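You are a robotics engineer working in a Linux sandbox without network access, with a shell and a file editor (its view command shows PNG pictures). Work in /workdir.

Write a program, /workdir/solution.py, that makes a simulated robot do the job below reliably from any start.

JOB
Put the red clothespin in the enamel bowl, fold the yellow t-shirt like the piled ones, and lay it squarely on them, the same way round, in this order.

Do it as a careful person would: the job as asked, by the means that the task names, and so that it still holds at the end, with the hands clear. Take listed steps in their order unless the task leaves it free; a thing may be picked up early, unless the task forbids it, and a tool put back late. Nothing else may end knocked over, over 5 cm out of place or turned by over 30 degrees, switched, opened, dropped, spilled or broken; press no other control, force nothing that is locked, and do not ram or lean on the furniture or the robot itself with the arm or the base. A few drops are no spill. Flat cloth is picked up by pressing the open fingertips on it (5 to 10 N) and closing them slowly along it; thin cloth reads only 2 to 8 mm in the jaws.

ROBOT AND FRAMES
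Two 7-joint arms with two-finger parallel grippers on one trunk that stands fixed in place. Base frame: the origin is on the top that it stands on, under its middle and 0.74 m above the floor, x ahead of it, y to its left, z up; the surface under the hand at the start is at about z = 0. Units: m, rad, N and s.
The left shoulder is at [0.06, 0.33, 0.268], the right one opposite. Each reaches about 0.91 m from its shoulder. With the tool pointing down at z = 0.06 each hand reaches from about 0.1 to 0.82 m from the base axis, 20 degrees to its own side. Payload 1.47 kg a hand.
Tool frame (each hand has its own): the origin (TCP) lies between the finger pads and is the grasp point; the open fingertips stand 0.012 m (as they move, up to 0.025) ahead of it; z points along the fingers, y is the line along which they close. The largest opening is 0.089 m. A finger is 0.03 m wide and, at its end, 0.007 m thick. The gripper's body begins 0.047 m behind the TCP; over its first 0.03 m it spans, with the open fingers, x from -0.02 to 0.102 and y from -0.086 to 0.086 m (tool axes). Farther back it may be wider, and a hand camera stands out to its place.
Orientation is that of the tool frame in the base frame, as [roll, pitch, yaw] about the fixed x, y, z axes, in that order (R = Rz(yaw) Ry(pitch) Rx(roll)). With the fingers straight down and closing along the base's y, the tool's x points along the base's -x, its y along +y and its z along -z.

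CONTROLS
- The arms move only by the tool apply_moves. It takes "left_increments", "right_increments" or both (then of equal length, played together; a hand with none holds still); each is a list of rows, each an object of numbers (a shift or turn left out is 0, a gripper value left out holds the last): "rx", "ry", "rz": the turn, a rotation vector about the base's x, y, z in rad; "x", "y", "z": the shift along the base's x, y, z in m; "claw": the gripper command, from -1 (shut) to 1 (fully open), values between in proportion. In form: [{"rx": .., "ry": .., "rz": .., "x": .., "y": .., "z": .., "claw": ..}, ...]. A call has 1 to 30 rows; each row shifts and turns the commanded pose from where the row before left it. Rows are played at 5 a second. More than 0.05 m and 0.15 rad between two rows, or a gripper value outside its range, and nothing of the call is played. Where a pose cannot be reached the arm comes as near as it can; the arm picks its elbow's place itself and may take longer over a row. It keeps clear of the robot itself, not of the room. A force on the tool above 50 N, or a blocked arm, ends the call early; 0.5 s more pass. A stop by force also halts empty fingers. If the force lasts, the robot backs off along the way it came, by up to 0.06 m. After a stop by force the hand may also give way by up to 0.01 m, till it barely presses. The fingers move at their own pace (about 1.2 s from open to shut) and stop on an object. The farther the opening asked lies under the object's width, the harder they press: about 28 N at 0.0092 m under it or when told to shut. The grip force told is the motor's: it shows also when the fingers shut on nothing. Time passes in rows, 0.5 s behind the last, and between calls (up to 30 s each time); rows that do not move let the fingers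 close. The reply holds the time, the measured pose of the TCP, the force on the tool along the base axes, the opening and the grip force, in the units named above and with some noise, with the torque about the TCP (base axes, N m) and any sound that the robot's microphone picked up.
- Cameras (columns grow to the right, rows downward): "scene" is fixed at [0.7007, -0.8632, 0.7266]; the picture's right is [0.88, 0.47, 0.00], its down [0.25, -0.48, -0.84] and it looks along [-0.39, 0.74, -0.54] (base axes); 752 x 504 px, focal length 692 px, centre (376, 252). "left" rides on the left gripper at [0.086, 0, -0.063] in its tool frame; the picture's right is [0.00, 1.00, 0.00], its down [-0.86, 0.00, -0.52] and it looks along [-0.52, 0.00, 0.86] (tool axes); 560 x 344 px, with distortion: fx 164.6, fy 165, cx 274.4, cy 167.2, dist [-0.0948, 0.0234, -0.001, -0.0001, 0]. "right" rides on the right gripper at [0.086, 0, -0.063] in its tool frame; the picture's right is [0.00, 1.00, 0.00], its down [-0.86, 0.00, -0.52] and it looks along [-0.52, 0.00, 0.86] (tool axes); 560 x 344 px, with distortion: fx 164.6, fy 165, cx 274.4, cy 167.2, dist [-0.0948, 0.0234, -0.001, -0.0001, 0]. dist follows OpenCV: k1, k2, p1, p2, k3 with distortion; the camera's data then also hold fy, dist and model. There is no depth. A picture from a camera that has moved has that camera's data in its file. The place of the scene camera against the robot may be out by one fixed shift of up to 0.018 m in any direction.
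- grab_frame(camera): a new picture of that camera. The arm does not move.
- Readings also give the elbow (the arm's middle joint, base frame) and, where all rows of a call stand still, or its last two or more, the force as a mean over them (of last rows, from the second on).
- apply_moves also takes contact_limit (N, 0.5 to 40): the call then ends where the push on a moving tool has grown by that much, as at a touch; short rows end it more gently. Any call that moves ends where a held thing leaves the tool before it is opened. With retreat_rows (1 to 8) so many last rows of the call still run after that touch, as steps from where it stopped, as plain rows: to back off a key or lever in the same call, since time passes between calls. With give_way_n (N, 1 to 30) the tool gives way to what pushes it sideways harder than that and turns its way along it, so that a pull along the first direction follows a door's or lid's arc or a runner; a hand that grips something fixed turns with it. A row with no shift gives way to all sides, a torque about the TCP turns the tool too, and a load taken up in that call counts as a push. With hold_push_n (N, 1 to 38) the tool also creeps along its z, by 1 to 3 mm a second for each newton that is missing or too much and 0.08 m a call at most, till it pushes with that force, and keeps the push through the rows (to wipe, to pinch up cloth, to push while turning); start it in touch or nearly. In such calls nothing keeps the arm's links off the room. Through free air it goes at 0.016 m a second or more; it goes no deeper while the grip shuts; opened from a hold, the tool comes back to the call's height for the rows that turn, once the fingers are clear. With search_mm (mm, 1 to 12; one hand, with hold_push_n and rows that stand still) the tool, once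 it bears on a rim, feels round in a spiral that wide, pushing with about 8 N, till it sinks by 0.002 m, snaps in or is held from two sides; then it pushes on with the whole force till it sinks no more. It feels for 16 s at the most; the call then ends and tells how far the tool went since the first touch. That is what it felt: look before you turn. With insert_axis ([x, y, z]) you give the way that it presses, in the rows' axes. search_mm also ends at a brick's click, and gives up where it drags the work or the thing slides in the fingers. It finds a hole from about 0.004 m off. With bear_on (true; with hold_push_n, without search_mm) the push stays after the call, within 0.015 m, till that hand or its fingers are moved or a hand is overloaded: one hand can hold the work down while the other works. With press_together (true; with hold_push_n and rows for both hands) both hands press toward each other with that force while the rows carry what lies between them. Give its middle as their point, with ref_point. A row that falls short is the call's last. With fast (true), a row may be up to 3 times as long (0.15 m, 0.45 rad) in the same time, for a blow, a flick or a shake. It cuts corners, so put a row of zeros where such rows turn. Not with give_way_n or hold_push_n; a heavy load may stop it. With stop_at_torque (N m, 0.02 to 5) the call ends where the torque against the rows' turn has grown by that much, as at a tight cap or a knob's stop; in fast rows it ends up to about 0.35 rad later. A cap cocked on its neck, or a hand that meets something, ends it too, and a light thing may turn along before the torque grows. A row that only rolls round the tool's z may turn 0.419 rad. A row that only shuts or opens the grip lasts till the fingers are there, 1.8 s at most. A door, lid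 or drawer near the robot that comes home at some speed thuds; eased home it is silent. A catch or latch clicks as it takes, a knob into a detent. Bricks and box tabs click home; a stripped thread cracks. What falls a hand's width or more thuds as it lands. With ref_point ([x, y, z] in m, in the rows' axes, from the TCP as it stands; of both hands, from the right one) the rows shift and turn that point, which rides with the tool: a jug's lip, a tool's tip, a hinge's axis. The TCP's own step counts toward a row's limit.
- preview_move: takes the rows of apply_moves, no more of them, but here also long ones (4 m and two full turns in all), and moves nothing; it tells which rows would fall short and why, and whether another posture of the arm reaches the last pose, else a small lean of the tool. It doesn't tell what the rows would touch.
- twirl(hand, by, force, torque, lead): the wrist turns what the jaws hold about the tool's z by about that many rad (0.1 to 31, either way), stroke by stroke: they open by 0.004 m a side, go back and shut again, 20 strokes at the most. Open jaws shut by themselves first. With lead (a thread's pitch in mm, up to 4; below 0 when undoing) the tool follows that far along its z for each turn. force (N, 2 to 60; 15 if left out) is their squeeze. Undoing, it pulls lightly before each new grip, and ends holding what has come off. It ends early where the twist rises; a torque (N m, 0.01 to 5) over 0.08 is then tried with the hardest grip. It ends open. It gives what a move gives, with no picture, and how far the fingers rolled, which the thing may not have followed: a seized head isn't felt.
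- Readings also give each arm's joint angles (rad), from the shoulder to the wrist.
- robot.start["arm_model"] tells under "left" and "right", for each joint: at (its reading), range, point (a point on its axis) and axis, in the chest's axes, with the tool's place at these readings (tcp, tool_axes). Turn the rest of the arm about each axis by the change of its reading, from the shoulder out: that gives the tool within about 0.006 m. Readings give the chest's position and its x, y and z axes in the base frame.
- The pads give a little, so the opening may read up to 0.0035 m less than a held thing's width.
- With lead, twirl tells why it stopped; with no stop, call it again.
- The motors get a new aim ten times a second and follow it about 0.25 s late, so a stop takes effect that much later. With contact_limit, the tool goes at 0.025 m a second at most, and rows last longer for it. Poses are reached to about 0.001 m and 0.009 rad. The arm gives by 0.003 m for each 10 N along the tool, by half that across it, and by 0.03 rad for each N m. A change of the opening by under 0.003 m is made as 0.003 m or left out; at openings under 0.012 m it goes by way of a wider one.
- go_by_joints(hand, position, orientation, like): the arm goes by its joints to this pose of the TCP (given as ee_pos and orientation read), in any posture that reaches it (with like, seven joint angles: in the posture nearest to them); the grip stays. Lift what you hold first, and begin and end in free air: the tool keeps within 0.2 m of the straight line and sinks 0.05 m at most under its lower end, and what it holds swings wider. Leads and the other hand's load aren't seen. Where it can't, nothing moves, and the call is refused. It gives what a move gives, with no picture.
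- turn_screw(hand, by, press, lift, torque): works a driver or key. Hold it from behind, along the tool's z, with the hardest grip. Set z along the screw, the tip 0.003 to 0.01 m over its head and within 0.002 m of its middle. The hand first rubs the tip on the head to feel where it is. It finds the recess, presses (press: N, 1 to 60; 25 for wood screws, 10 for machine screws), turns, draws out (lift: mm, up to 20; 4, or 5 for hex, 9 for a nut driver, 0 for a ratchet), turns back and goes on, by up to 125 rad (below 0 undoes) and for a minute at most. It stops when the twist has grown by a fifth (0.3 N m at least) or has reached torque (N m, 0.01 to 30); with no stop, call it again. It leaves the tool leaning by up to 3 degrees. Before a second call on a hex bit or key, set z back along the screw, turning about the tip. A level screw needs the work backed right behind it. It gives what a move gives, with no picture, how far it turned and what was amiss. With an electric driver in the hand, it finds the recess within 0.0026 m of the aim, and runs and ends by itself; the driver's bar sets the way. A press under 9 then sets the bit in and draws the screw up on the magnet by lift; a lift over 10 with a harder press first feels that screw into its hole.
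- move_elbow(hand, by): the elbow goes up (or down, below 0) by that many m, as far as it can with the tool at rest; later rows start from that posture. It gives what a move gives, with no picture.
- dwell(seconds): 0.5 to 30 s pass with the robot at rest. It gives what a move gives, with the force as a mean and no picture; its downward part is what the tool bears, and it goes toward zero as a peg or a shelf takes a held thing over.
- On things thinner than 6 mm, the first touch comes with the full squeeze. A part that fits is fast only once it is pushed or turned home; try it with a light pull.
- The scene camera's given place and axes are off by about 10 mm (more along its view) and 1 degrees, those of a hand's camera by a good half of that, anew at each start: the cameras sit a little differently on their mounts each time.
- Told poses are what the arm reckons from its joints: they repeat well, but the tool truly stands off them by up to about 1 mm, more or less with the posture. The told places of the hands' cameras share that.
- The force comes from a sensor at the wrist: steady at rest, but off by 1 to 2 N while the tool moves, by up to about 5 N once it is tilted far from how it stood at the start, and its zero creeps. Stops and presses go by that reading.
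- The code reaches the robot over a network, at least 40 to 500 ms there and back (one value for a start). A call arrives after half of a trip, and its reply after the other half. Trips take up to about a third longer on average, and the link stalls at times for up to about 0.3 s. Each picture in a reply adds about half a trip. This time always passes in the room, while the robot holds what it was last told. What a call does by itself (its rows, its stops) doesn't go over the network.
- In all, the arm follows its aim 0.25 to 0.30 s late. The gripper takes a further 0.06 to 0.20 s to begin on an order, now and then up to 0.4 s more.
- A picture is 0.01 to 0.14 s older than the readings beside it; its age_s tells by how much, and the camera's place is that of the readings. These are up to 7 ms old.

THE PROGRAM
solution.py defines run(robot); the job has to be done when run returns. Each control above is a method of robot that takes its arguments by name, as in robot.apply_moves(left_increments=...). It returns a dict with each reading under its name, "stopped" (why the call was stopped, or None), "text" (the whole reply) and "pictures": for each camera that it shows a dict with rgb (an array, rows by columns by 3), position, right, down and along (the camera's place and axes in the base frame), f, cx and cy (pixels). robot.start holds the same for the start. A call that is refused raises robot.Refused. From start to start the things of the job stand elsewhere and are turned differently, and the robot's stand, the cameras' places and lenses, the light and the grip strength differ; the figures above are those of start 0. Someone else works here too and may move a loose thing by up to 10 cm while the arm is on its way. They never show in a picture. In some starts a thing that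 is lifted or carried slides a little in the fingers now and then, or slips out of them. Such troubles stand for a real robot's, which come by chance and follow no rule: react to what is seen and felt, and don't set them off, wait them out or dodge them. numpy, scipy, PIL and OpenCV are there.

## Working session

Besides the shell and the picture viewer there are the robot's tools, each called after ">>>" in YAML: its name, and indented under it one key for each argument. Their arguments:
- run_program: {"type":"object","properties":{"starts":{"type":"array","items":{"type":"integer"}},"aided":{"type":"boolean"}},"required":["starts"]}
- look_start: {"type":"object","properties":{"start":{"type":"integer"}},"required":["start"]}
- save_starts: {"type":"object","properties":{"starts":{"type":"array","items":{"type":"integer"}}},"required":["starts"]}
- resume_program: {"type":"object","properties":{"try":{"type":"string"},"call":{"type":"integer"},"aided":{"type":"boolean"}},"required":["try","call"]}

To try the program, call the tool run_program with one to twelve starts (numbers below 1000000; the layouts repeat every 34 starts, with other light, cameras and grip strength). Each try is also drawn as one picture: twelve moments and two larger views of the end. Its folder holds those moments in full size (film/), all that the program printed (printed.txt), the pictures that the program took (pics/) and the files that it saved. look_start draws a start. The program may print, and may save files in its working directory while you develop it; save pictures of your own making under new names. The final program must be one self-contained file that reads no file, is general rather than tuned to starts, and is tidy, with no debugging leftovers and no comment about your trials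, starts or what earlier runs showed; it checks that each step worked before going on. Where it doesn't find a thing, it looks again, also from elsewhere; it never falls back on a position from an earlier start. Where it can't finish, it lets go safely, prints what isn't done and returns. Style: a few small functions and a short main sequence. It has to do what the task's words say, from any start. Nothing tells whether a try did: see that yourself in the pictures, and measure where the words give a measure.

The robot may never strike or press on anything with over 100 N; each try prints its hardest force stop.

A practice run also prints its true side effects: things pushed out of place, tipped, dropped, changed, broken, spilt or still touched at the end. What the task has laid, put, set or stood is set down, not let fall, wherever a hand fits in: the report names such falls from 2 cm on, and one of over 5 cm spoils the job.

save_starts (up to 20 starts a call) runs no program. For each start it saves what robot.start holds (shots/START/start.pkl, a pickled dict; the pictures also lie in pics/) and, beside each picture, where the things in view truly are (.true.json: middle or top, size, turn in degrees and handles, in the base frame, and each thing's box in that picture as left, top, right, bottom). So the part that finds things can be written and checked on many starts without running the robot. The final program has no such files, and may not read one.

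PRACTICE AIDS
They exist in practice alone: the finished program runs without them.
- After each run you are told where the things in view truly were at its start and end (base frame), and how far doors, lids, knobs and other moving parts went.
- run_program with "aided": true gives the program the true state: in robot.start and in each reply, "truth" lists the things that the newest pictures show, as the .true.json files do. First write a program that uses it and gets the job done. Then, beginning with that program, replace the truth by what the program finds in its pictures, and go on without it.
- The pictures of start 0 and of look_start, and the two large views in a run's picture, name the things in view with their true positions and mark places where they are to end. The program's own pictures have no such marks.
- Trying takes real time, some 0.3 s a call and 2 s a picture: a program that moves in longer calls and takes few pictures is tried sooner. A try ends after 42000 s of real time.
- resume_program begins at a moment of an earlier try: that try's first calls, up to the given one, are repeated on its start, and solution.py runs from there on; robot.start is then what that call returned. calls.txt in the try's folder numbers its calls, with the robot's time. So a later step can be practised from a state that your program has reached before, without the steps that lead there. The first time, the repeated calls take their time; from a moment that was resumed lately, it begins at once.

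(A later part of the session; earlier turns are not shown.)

View /workdir/view/sheet0.png

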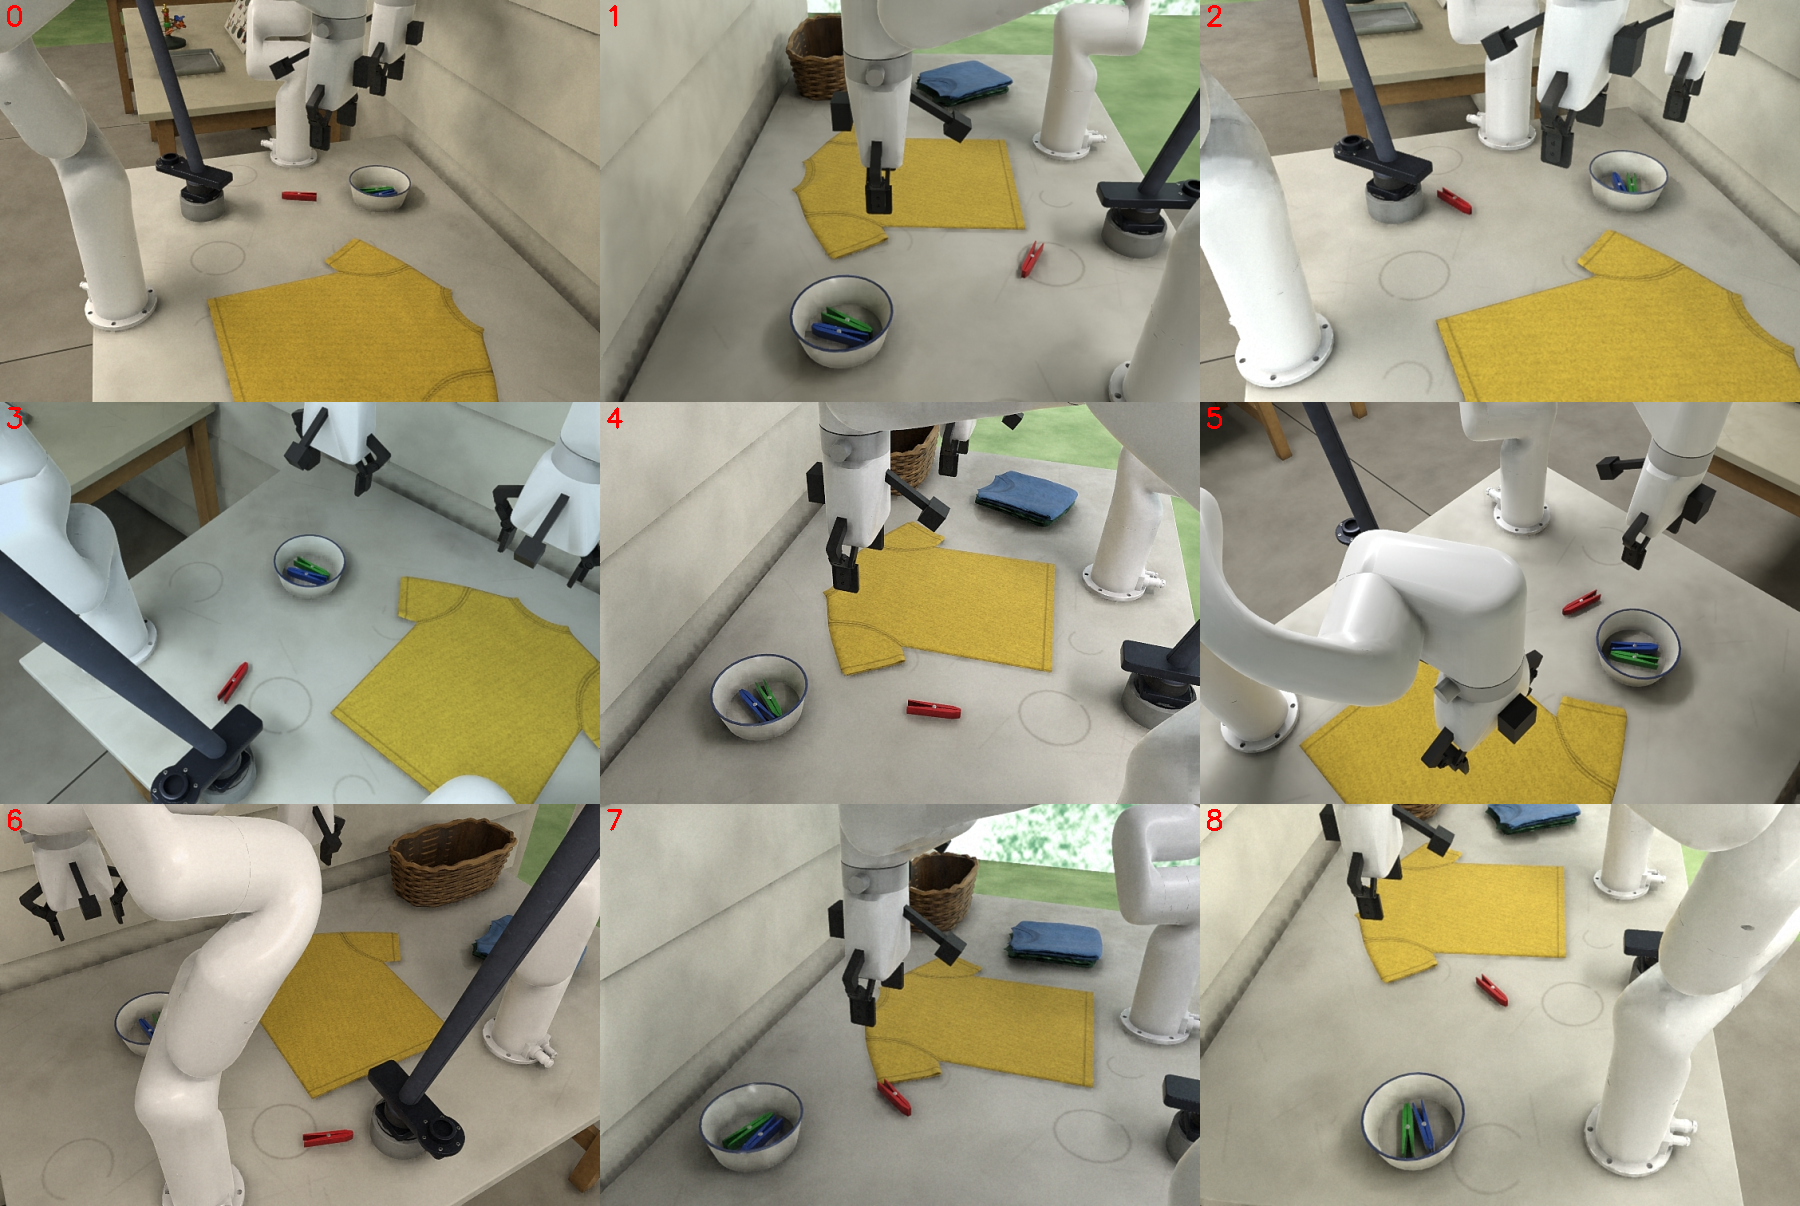

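View /workdir/view/sheet9.png

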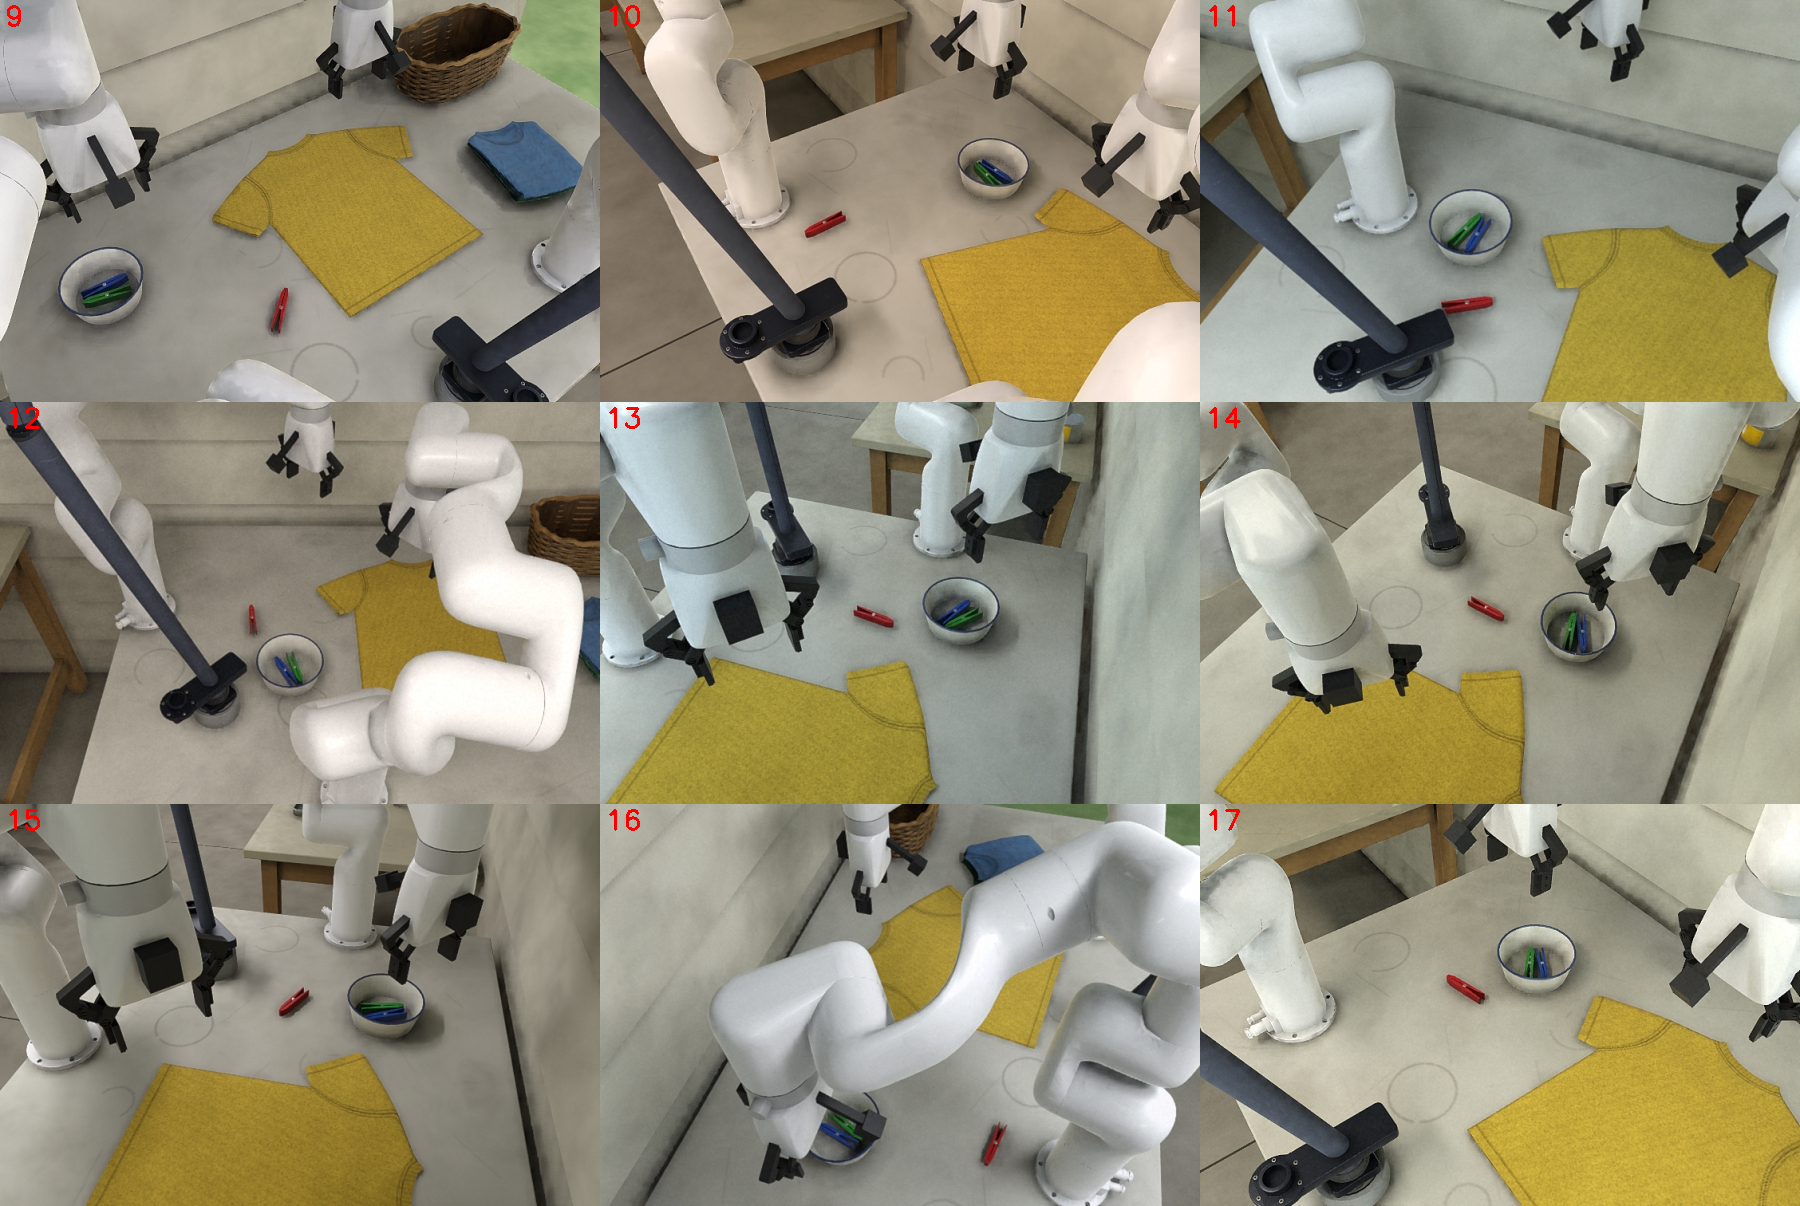

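View /workdir/view/sheet18.png

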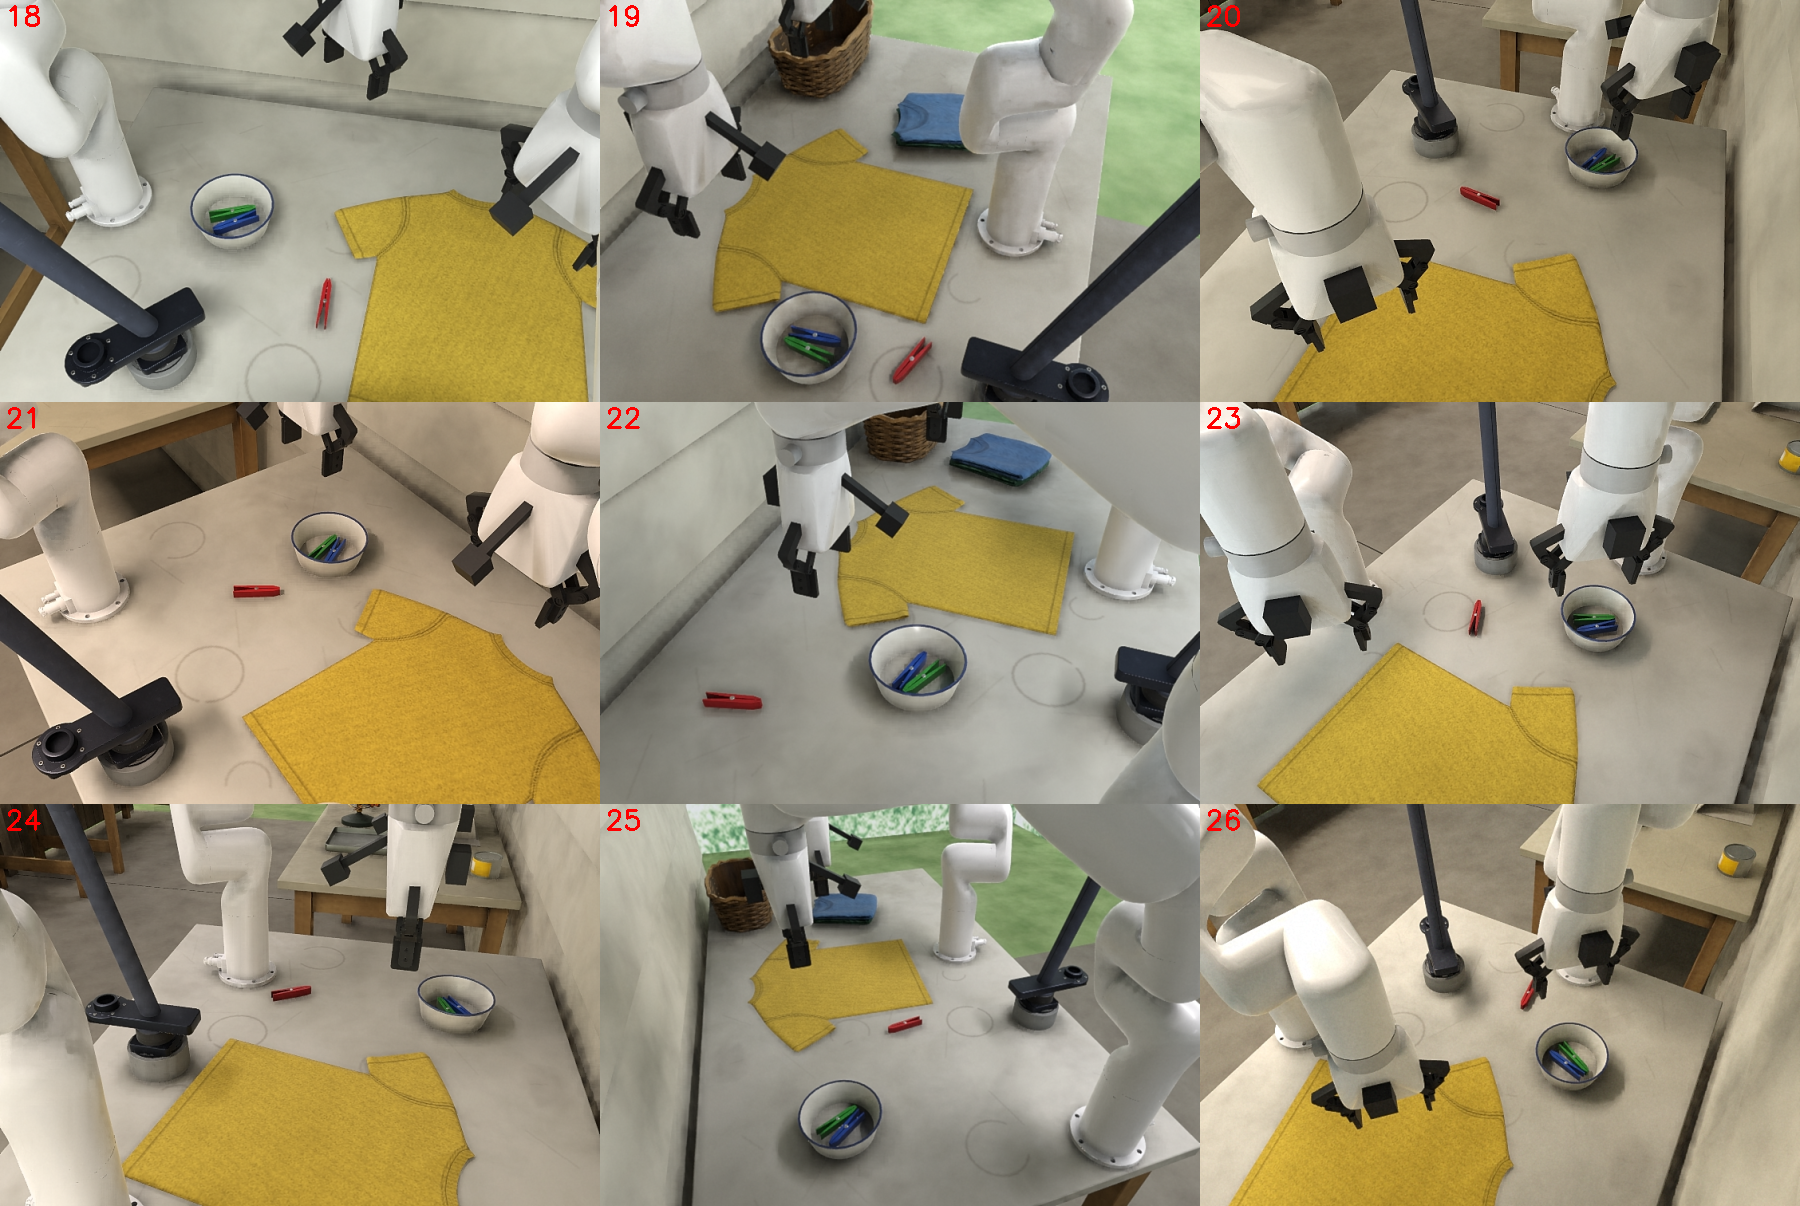

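View /workdir/view/sheet27.png

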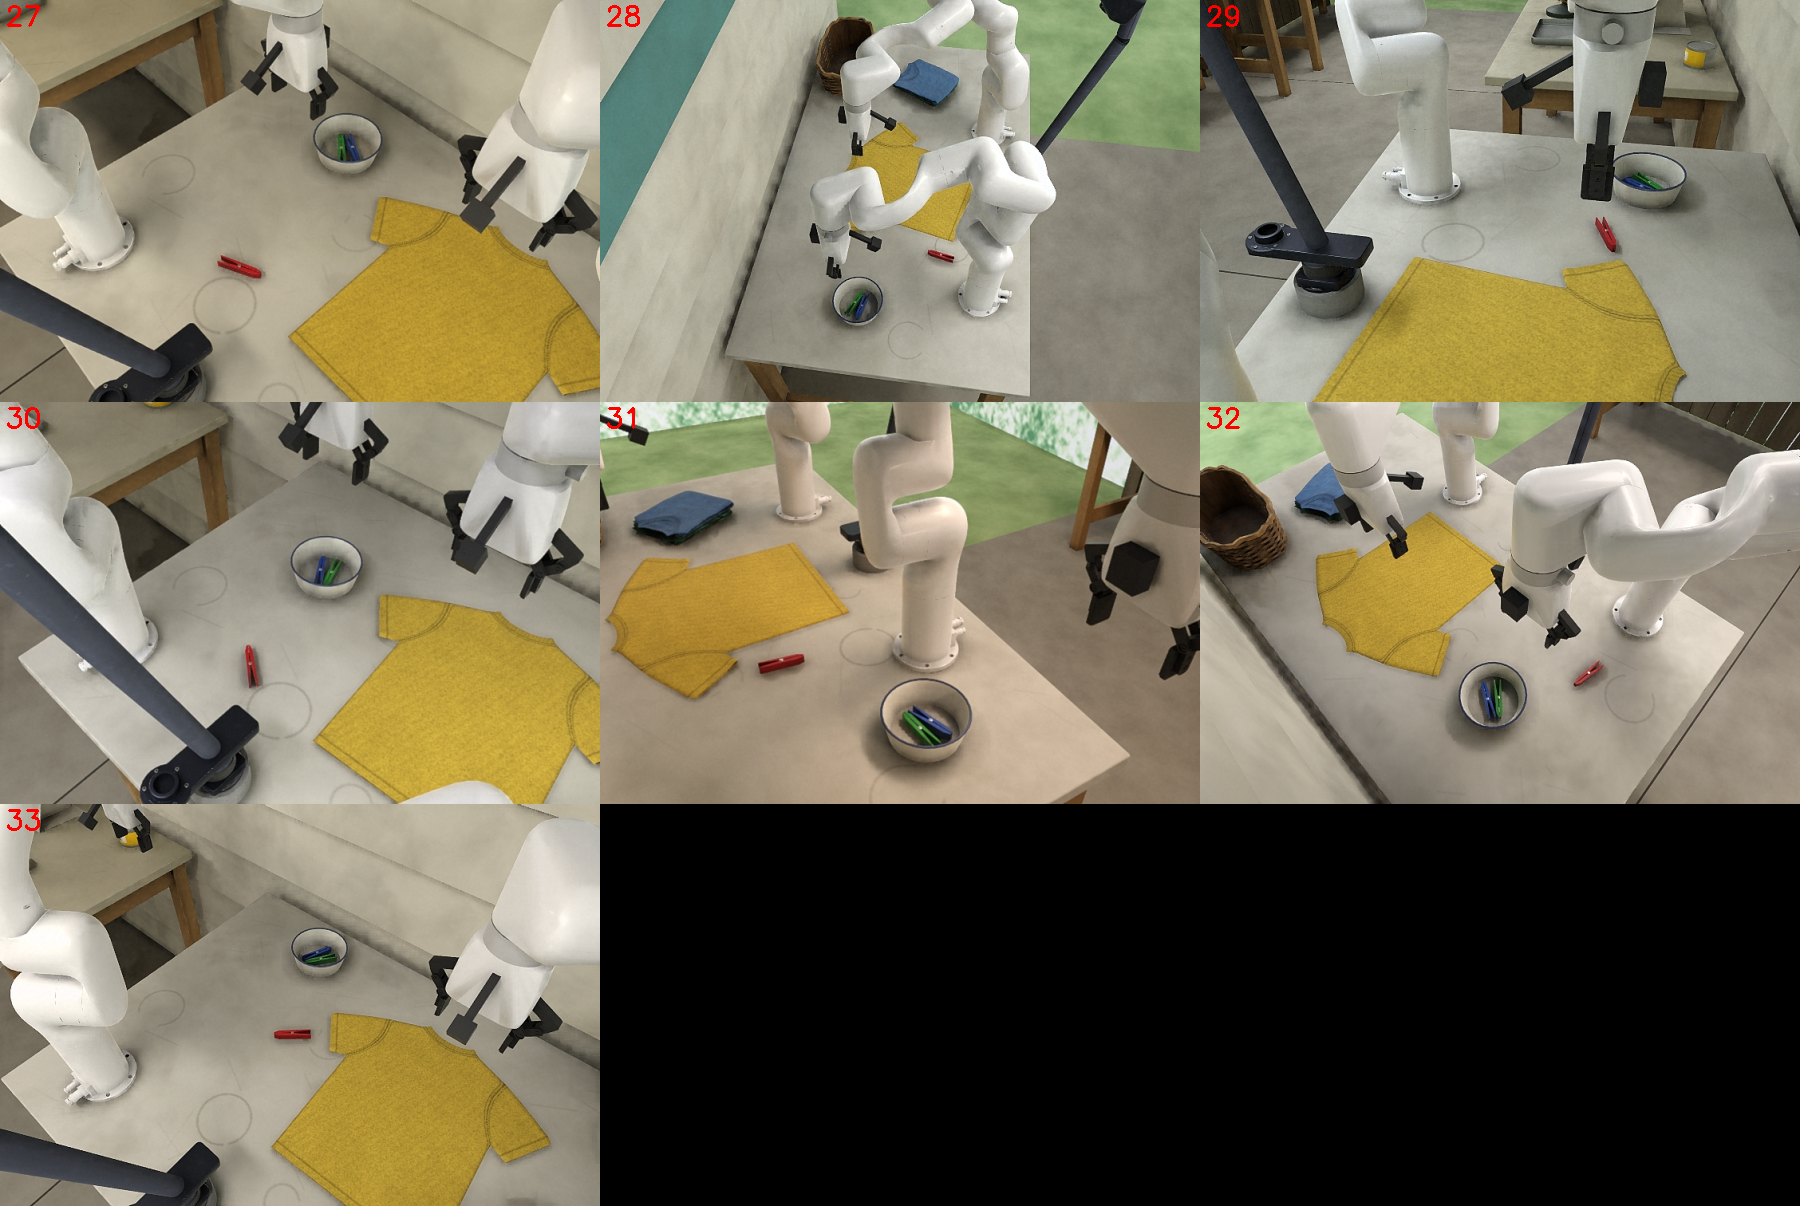

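```bash
cd /workdir; cat > dev/base.py <<'E'
import time, pickle
import numpy as np
import cv2
from scipy.spatial.transform import Rotation as Rot

DOWN = np.diag([-1.0, 1.0, -1.0])

def Rz(a): return Rot.from_rotvec([0,0,a]).as_matrix()
def Ry(a): return Rot.from_rotvec([0,a,0]).as_matrix()
def Rx(a): return Rot.from_rotvec([a,0,0]).as_matrix()
def down(yaw=0.0, tilt=0.0, roll=0.0):
    return Rz(yaw) @ Ry(tilt) @ Rx(roll) @ DOWN

class Bot:
    def __init__(s, robot):
        s.r = robot; s.last = robot.start; s.n = 0
    def pos(s, h): return np.array(s.last[h+'_ee_pos'])
    def rot(s, h): return Rot.from_euler('xyz', s.last[h+'_orientation']).as_matrix()
    def show(s, tag=''):
        l = s.last
        print(f"[{l['clock']:.1f}] {tag}", *[f"{h[0].upper()} p={np.round(l[h+'_ee_pos'],4)} f={l[h+'_ft_force']} gap={l[h+'_finger_gap']} g={l[h+'_grasp_force']}" for h in ('left','right')], 'STOP:'+str(l['stopped']) if l['stopped'] else '')
    def call(s, **kw):
        s.last = s.r.apply_moves(**kw); return s.last
    def rows(s, h, poses, claw=None):
        p, R = s.pos(h), s.rot(h); out = []
        for i, (q, Q) in enumerate(poses):
            d = q - p; w = Rot.from_matrix(Q @ R.T).as_rotvec()
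            row = dict(x=d[0], y=d[1], z=d[2], rx=w[0], ry=w[1], rz=w[2])
            row = {k: float(v) for k, v in row.items()}
            if claw is not None: row['claw'] = float(claw if np.isscalar(claw) else claw[i])
            out.append(row); p, R = q, Q
        return out
    def go(s, step=0.04, claw=None, **goal):
        kw = {k: goal.pop(k) for k in list(goal) if k not in ('left','right')}
        n = 1
        for h, (q, Q) in goal.items():
            Q = s.rot(h) if Q is None else Q
            n = max(n, int(np.ceil(np.linalg.norm(np.array(q)-s.pos(h))/step)), int(np.ceil(Rot.from_matrix(Q@s.rot(h).T).magnitude()/0.14)))
        rows = {}
        for h, (q, Q) in goal.items():
            p, R = s.pos(h), s.rot(h); Q = R if Q is None else Q
            w = Rot.from_matrix(Q@R.T).as_rotvec()
            rows[h] = s.rows(h, [(p+(np.array(q)-p)*t, Rot.from_rotvec(w*t).as_matrix()@R) for t in np.arange(1,n+1)/n], claw)
        return s.play(rows, **kw)
    def play(s, rows, **kw):
        n = len(next(iter(rows.values())))
        for i in range(0, n, 30):
            s.call(**{h+'_increments': r[i:i+30] for h, r in rows.items()}, **kw)
            if s.last['stopped']: break
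        return s.last
    def pic(s, cam):
        r = s.r.grab_frame(camera=cam)
        return r['pictures'][cam]
E
cat > dev/e1.py <<'E'
def run(robot):
    b = Bot(robot)
    t0=time.time()
    tr = {t['name']:t for t in robot.start['truth']}
    print(tr.keys())
    b.go(right=([0.26,-0.60,0.30], down(-0.9,0.3)), left=([0.40,0.10,0.35], down(0,0.3))); b.show(); print(b.last['text']); print(b.last['pictures'].keys())
    r=robot.grab_frame(camera='right'); print(r['text'], r.get('truth'))
    b.go(right=([0.30,-0.60,0.12], down(0,0.4))); b.show()
    r=robot.grab_frame(camera='right'); print(r.get('truth'))
    b.go(right=([0.52,-0.25,0.30], down(0,0.5))); b.show()
    r=robot.grab_frame(camera='right'); print(r.get('truth'))
    b.go(right=([0.58,-0.25,0.08], down(0,0.3))); b.show()
    r=robot.grab_frame(camera='right')
    r=robot.grab_frame(camera='scene')
    print(time.time()-t0)
E
cat dev/base.py dev/e1.py > solution.py
```

```text
(no output)
```

>>> run_program:
  starts: [19]
  aided: true

```text
start 19: the program ran to its end; ended at 12 s after 9 calls; force stops 0; side effects: none; picture: runs/004_start19/film.png
truly, at the start (base frame, m): red clothespin middle [0.152, -0.012, 0.008], turned 70.0 degrees; enamel bowl middle [0.308, 0.015, 0.025], turned 179.0 degrees; yellow t-shirt middle [0.384, -0.25, 0.002], its own corners (two of the hem, then the upper outer ends) [[0.153, -0.417, 0.002], [0.153, -0.084, 0.002], [0.499, 0.002, 0.003], [0.499, -0.502, 0.003]], the middle of its top edge [0.587, -0.25, 0.002], 100% lying open; blue clothespin middle [0.308, 0.003, 0.012], turned -173.0 degrees; green clothespin middle [0.308, 0.027, 0.012], turned -5.0 degrees; folded blue t-shirt middle [0.267, -0.59, 0.031], turned -75.0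 degrees; folded green t-shirt middle [0.28, -0.588, 0.01], turned -78.0 degrees
truly, at the end (base frame, m): red clothespin middle [0.152, -0.012, 0.008], turned 70.0 degrees; enamel bowl middle [0.308, 0.015, 0.025], turned 179.0 degrees; yellow t-shirt middle [0.384, -0.25, 0.002], its own corners (two of the hem, then the upper outer ends) [[0.153, -0.417, 0.002], [0.153, -0.084, 0.002], [0.499, 0.002, 0.003], [0.499, -0.502, 0.003]], the middle of its top edge [0.587, -0.25, 0.002], 100% lying open; green clothespin middle [0.308, 0.027, 0.012], turned -5.0 degrees; blue clothespin middle [0.308, 0.003, 0.012], turned -173.0 degrees
 70.0, 'tilt': 0, 'foot_top_z': [0.0, 0.016]}, {'name': 'enamel bowl', 'centre': [0.308, 0.015, 0.025], 'size': [0.144, 0.144, 0.051], 'yaw': 179.0, 'tilt': 0, 'foot_top_z': [0.0, 0.051]}, {'name': 'yellow t-shirt', 'centre': [0.384, -0.25, 0.002], 'corners': [[0.499, 0.002, 0.003], [0.153, -0.084, 0.002], [0.153, -0.417, 0.002], [0.499, -0.502, 0.003]], 'top_z': 0.008, 'own_corners': [[0.153, -0.417, 0.002], [0.153, -0.084, 0.002], [0.499, 0.002, 0.003], [0.499, -0.502, 0.003]], 'lies_open': 1.0, 'neck': [0.587, -0.25, 0.002]}, {'name': 'folded blue t-shirt', 'centre': [0.267, -0.59, 0.031], 'size': [0.189, 0.229, 0.021], 'yaw': -75.0, 'tilt': 0, 'foot_top_z': [0.021, 0.042]}, {'name': 'folded green t-shirt', 'centre': [0.28, -0.588, 0.01], 'size': [0.189, 0.229, 0.021], 'yaw': -78.0, 'tilt': 0, 'foot_top_z': [-0.002, 0.022]}, {'name': 'green clothespin', 'centre': [0.308, 0.027, 0.012], 'size': [0.084, 0.016, 0.016], 'yaw': -5.0, 'tilt': 0, 'foot_top_z': [0.004, 0.02]}, {'name': 'blue clothespin', 'centre': [0.308, 0.003, 0.012], 'size': [0.084, 0.016, 0.016], 'yaw': -173.0, 'tilt': 0, 'foot_top_z': [0.004, 0.02]}, {'name': 'wicker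 hamper', 'centre': [0.633, -0.75, 0.06], 'size': [0.34, 0.19, 0.121], 'yaw': -90.0, 'tilt': 0, 'foot_top_z': [0.0, 0.121]}]
[9.4]  L p=[0.3995 0.0997 0.3507] f=[-0.4, 0.1, 0.2] gap=0.0889 g=0.1 R p=[ 0.5203 -0.25    0.3006] f=[-0.2, -0.6, -0.8] gap=0.0889 g=0.0 
[{'name': 'red clothespin', 'centre': [0.152, -0.012, 0.008], 'size': [0.084, 0.016, 0.016], 'yaw': 70.0, 'tilt': 0, 'foot_top_z': [0.0, 0.016]}, {'name': 'enamel bowl', 'centre': [0.308, 0.015, 0.025], 'size': [0.144, 0.144, 0.051], 'yaw': 179.0, 'tilt': 0, 'foot_top_z': [0.0, 0.051]}, {'name': 'yellow t-shirt', 'centre': [0.384, -0.25, 0.002], 'corners': [[0.499, 0.002, 0.003], [0.153, -0.084, 0.002], [0.153, -0.417, 0.002], [0.499, -0.502, 0.003]], 'top_z': 0.008, 'own_corners': [[0.153, -0.417, 0.002], [0.153, -0.084, 0.002], [0.499, 0.002, 0.003], [0.499, -0.502, 0.003]], 'lies_open': 1.0, 'neck': [0.587, -0.25, 0.002]}, {'name': 'green clothespin', 'centre': [0.308, 0.027, 0.012], 'size': [0.084, 0.016, 0.016], 'yaw': -5.0, 'tilt': 0, 'foot_top_z': [0.004, 0.02]}, {'name': 'blue clothespin', 'centre': [0.308, 0.003, 0.012], 'size': [0.084, 0.016, 0.016], 'yaw': -173.0, 'tilt': 0, 'foot_top_z': [0.004, 0.02]}]
[11.3]  L p=[0.3994 0.0996 0.3506] f=[-0.3, 0.0, 0.2] gap=0.0889 g=0.1 R p=[ 0.5808 -0.2499  0.0801] f=[0.3, 0.3, -0.1] gap=0.0889 g=0.1 
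37.97499203681946
```

```bash
cd /workdir; ls -R runs/004_start19; cat runs/004_start19/calls.txt; head -c 1500 runs/004_start19/printed.txt; cat > dev/mont.py <<'E'
import sys, cv2, numpy as np
out=sys.argv[1]; cols=int(sys.argv[2]); W=int(sys.argv[3])
ims=[]
for f in sys.argv[4:]:
    im=cv2.imread(f); h=int(W*0.67)
    sc=min(W/im.shape[1],h/im.shape[0])
    im=cv2.resize(im,None,fx=sc,fy=sc,interpolation=cv2.INTER_CUBIC if sc>1 else cv2.INTER_AREA)
    c=np.zeros((h,W,3),np.uint8); c[:im.shape[0],:im.shape[1]]=im[:h,:W]
    cv2.putText(c,f.split('/')[-1][:-4],(5,18),0,0.55,(0,0,255),2); ims.append(c)
while len(ims)%cols: ims.append(np.zeros_like(ims[0]))
cv2.imwrite(out,np.vstack([np.hstack(ims[i:i+cols]) for i in range(0,len(ims),cols)]))
E
python3 dev/mont.py view/a.png 2 900 $(ls runs/004_start19/pics/*right.png | tail -4)
```

```text
runs/004_start19:
calls.txt
film
film.png
pics
printed.txt
solution.py

runs/004_start19/film:
00_0s.png
01_0s.png
02_6s.png
03_6s.png
04_6s.png
05_11s.png
06_11s.png
07_11s.png
08_11s.png
09_11s.png
10_12s.png
11_12s.png

runs/004_start19/pics:
000_left.json
000_left.png
000_right.json
000_right.png
000_scene.json
000_scene.png
002_right.json
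002_right.png
005_right.json
005_right.png
007_right.json
007_right.png
010_right.json
010_right.png
011_scene.json
011_scene.png
1 3.0 s apply_moves
2 3.1 s grab_frame
3 5.9 s apply_moves
4 6.0 s grab_frame
5 9.4 s apply_moves
6 9.5 s grab_frame
7 11.3 s apply_moves
8 11.4 s grab_frame
9 11.5 s grab_frame
dict_keys(['red clothespin', 'enamel bowl', 'yellow t-shirt', 'blue clothespin', 'green clothespin', 'folded blue t-shirt', 'folded green t-shirt'])
[3.0]  L p=[0.3995 0.0996 0.3507] f=[-0.4, 0.0, 0.4] gap=0.0889 g=0.1 R p=[ 0.261  -0.5997  0.3002] f=[-0.3, -0.2, 0.1] gap=0.0889 g=0.0 
clock: 3.0
left_ee_pos: [0.3995, 0.0996, 0.3507]
left_orientation: [3.141, -0.297, -3.14]
left_ft_force: [-0.4, 0.0, 0.4]
left_torque: [0.02, -0.07, 0.0]
left_finger_gap: 0.0889
left_grasp_force: 0.1
left_joint angles: [-0.66, 1.007, 1.986, 1.62, -0.651, 1.988, -1.847]
left_elbow: [0.276, 0.4369, 0.4428]
right_ee_pos: [0.261, -0.5997, 0.3002]
right_orientation: [-3.14, -0.297, 2.242]
right_ft_force: [-0.3, -0.2, 0.1]
right_torque: [0.03, -0.04, -0.03]
right_finger_gap: 0.0889
right_grasp_force: 0.0
right_joint angles: [-1.405, -0.253, 0.424, 2.04, 0.07, 1.628, 3.025]
right_elbow: [0.0769, -0.3001, 0.5639]
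left joints allow a turn about the tool's z of: [1.745, -6.283]
right joints allow a turn about the tool's z of: [0.0, -6.109]
chest position: [0.0001, -0.0, 0.268]
chest axes: [[1.0, 0.0, 0.0], [0.0, 1.0, 0.0], [0.0, 0.0, 1.0]]
dict_keys([])
taken [{'name': 'red clothespin', 'centre': [0.152, -0.012, 0.008], 'size': [0.084, 0.016, 0.016], 'yaw': 70.0, 'tilt': 0, 'foot_top_z': [0.0, 0.016]}, {'name': 'enamel bowl', 'centre': [0.308, 0.015, 0.025], 'size': [0.144, 0.144, 0.051], 'yaw': 179.0, 'tilt': 0, 'foot_top_z': [0.0, 0.051]}, {'name': 'yellow t-shirt', 'centre': [0.384, -0.25, 0.002], 'co
```

View /workdir/view/a.png

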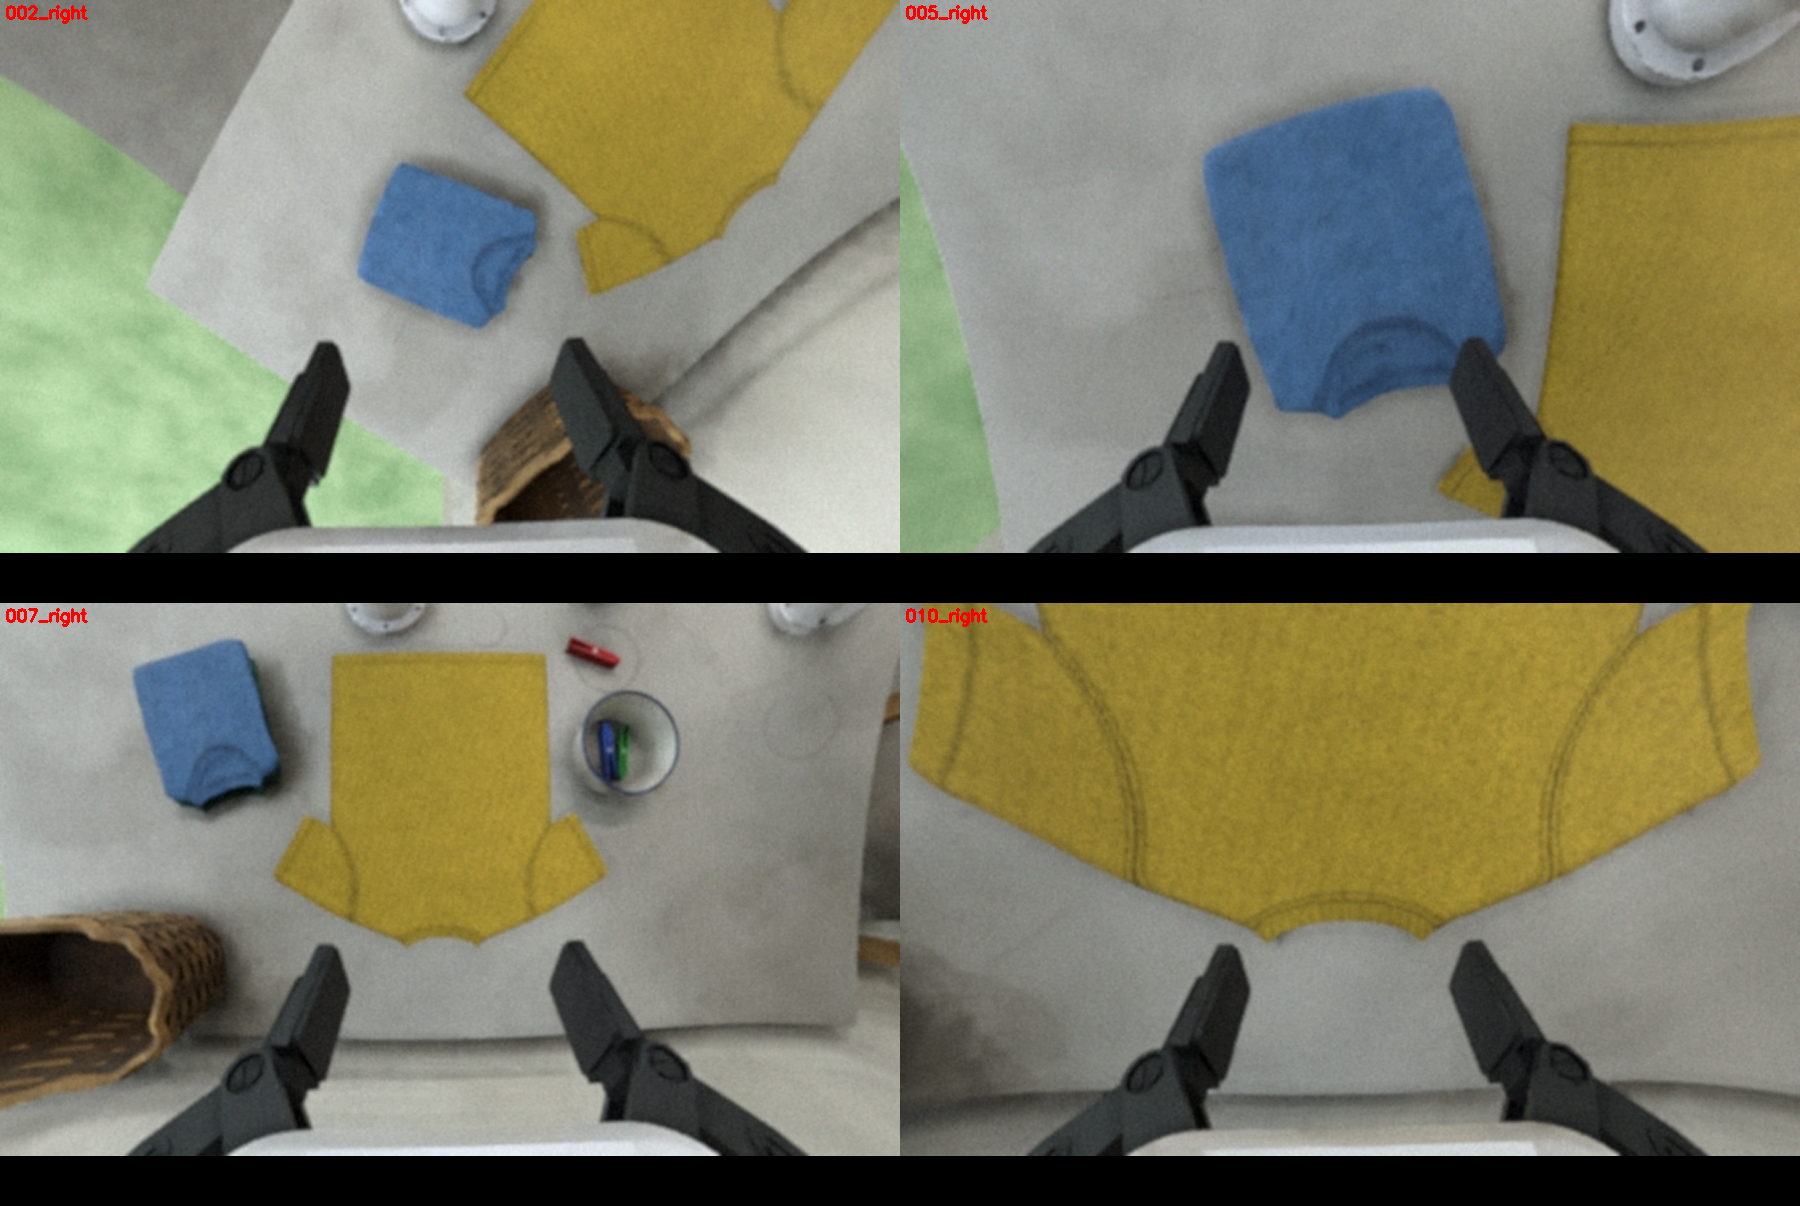

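View /workdir/runs/004_start19/film.png

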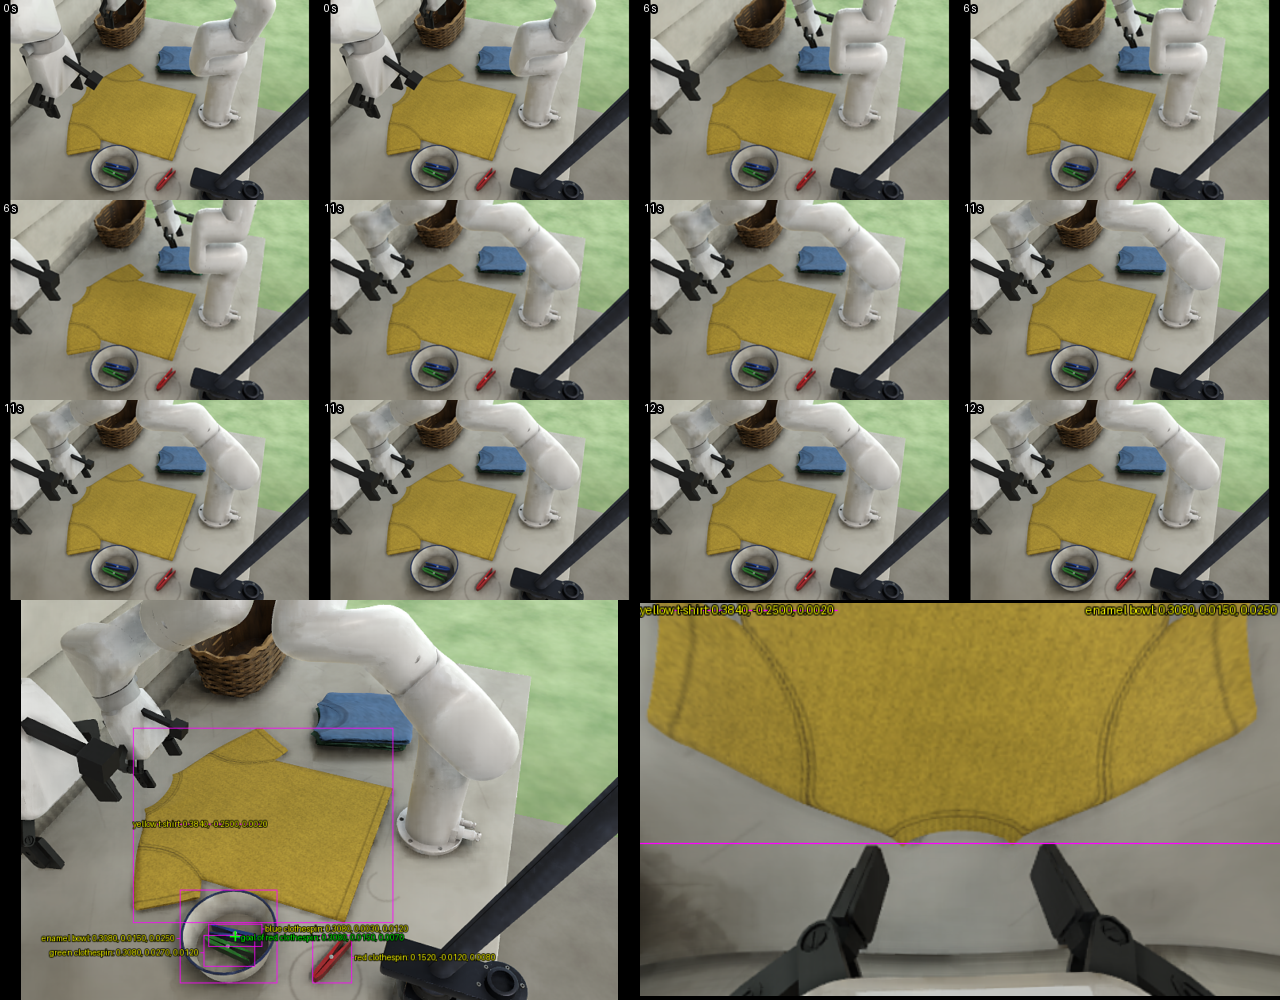

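```bash
cd /workdir; cat >> dev/base.py <<'E'

def claw_of(w): return float(np.clip(2*w/0.089-1,-1,1))
class Shirt:
    def __init__(s, truth):
        t = [t for t in truth if t['name']=='yellow t-shirt'][0]
        c = np.array(t['own_corners']); s.o = (c[0]+c[1])/2; s.o[2]=0
        d = np.array(t['neck'])-s.o; s.yaw = np.arctan2(d[1],d[0])
    def __call__(s,u,v,z=0.0): return s.o + Rz(s.yaw)@np.array([u,v,z])
def pinch(b, hands, w, push=7, n=8):
    b.play({h:[dict(z=-0.005)]*10 for h in hands}, contact_limit=3); b.show('touch')
    b.play({h:[dict(z=0.0)]*3+[dict(claw=claw_of(w*(1-(i+1)/n))) for i in range(n)]+[dict(z=0.0)]*2 for h in hands}, hold_push_n=push); b.show('pinch')
def path(b, claw=None, **paths):
    return b.play({h:b.rows(h,p,claw) for h,p in paths.items()})
E
cat > dev/e2.py <<'E'
def run(robot):
    b = Bot(robot); t0=time.time()
    S = Shirt(robot.start['truth'])
    R = down(S.yaw)
    w=0.04
    b.go(right=(S(0.2,-0.155,0.045), R), left=(S(0.30,0.25,0.22), down(S.yaw+0.0,0.5,0.0)), claw=claw_of(w)); b.show()
    print(b.last['text'])
    pinch(b,['right'],w); print(b.last['text']); print(time.time()-t0)
    b.pic('right'); 
    p=b.pos('right'); z0=p[2]
    b.go(right=(p+[0,0.0,0.03],R),step=0.01); b.show(); b.pic('right'); b.pic('scene')
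    path(b,right=[(S(0.2,-0.0945-0.06*np.cos(a),z0+0.055*np.sin(a)),R) for a in np.linspace(0.7,1.57,5)]); b.show(); b.pic('right'); b.pic('scene')
    path(b,right=[(S(0.2,-0.0945-0.06*np.cos(a),z0+0.055*np.sin(a)),R) for a in np.linspace(1.7,2.9,7)]); b.show(); b.pic('right'); b.pic('scene')
    b.play({'right':[dict(claw=claw_of(0.04))]}); b.show()
    b.go(right=(b.pos('right')+[0,0,0.1],R)); b.show(); b.pic('right'); b.pic('scene')
    print(time.time()-t0)
E
cat dev/base.py dev/e2.py > solution.py
```

```text
(no output)
```

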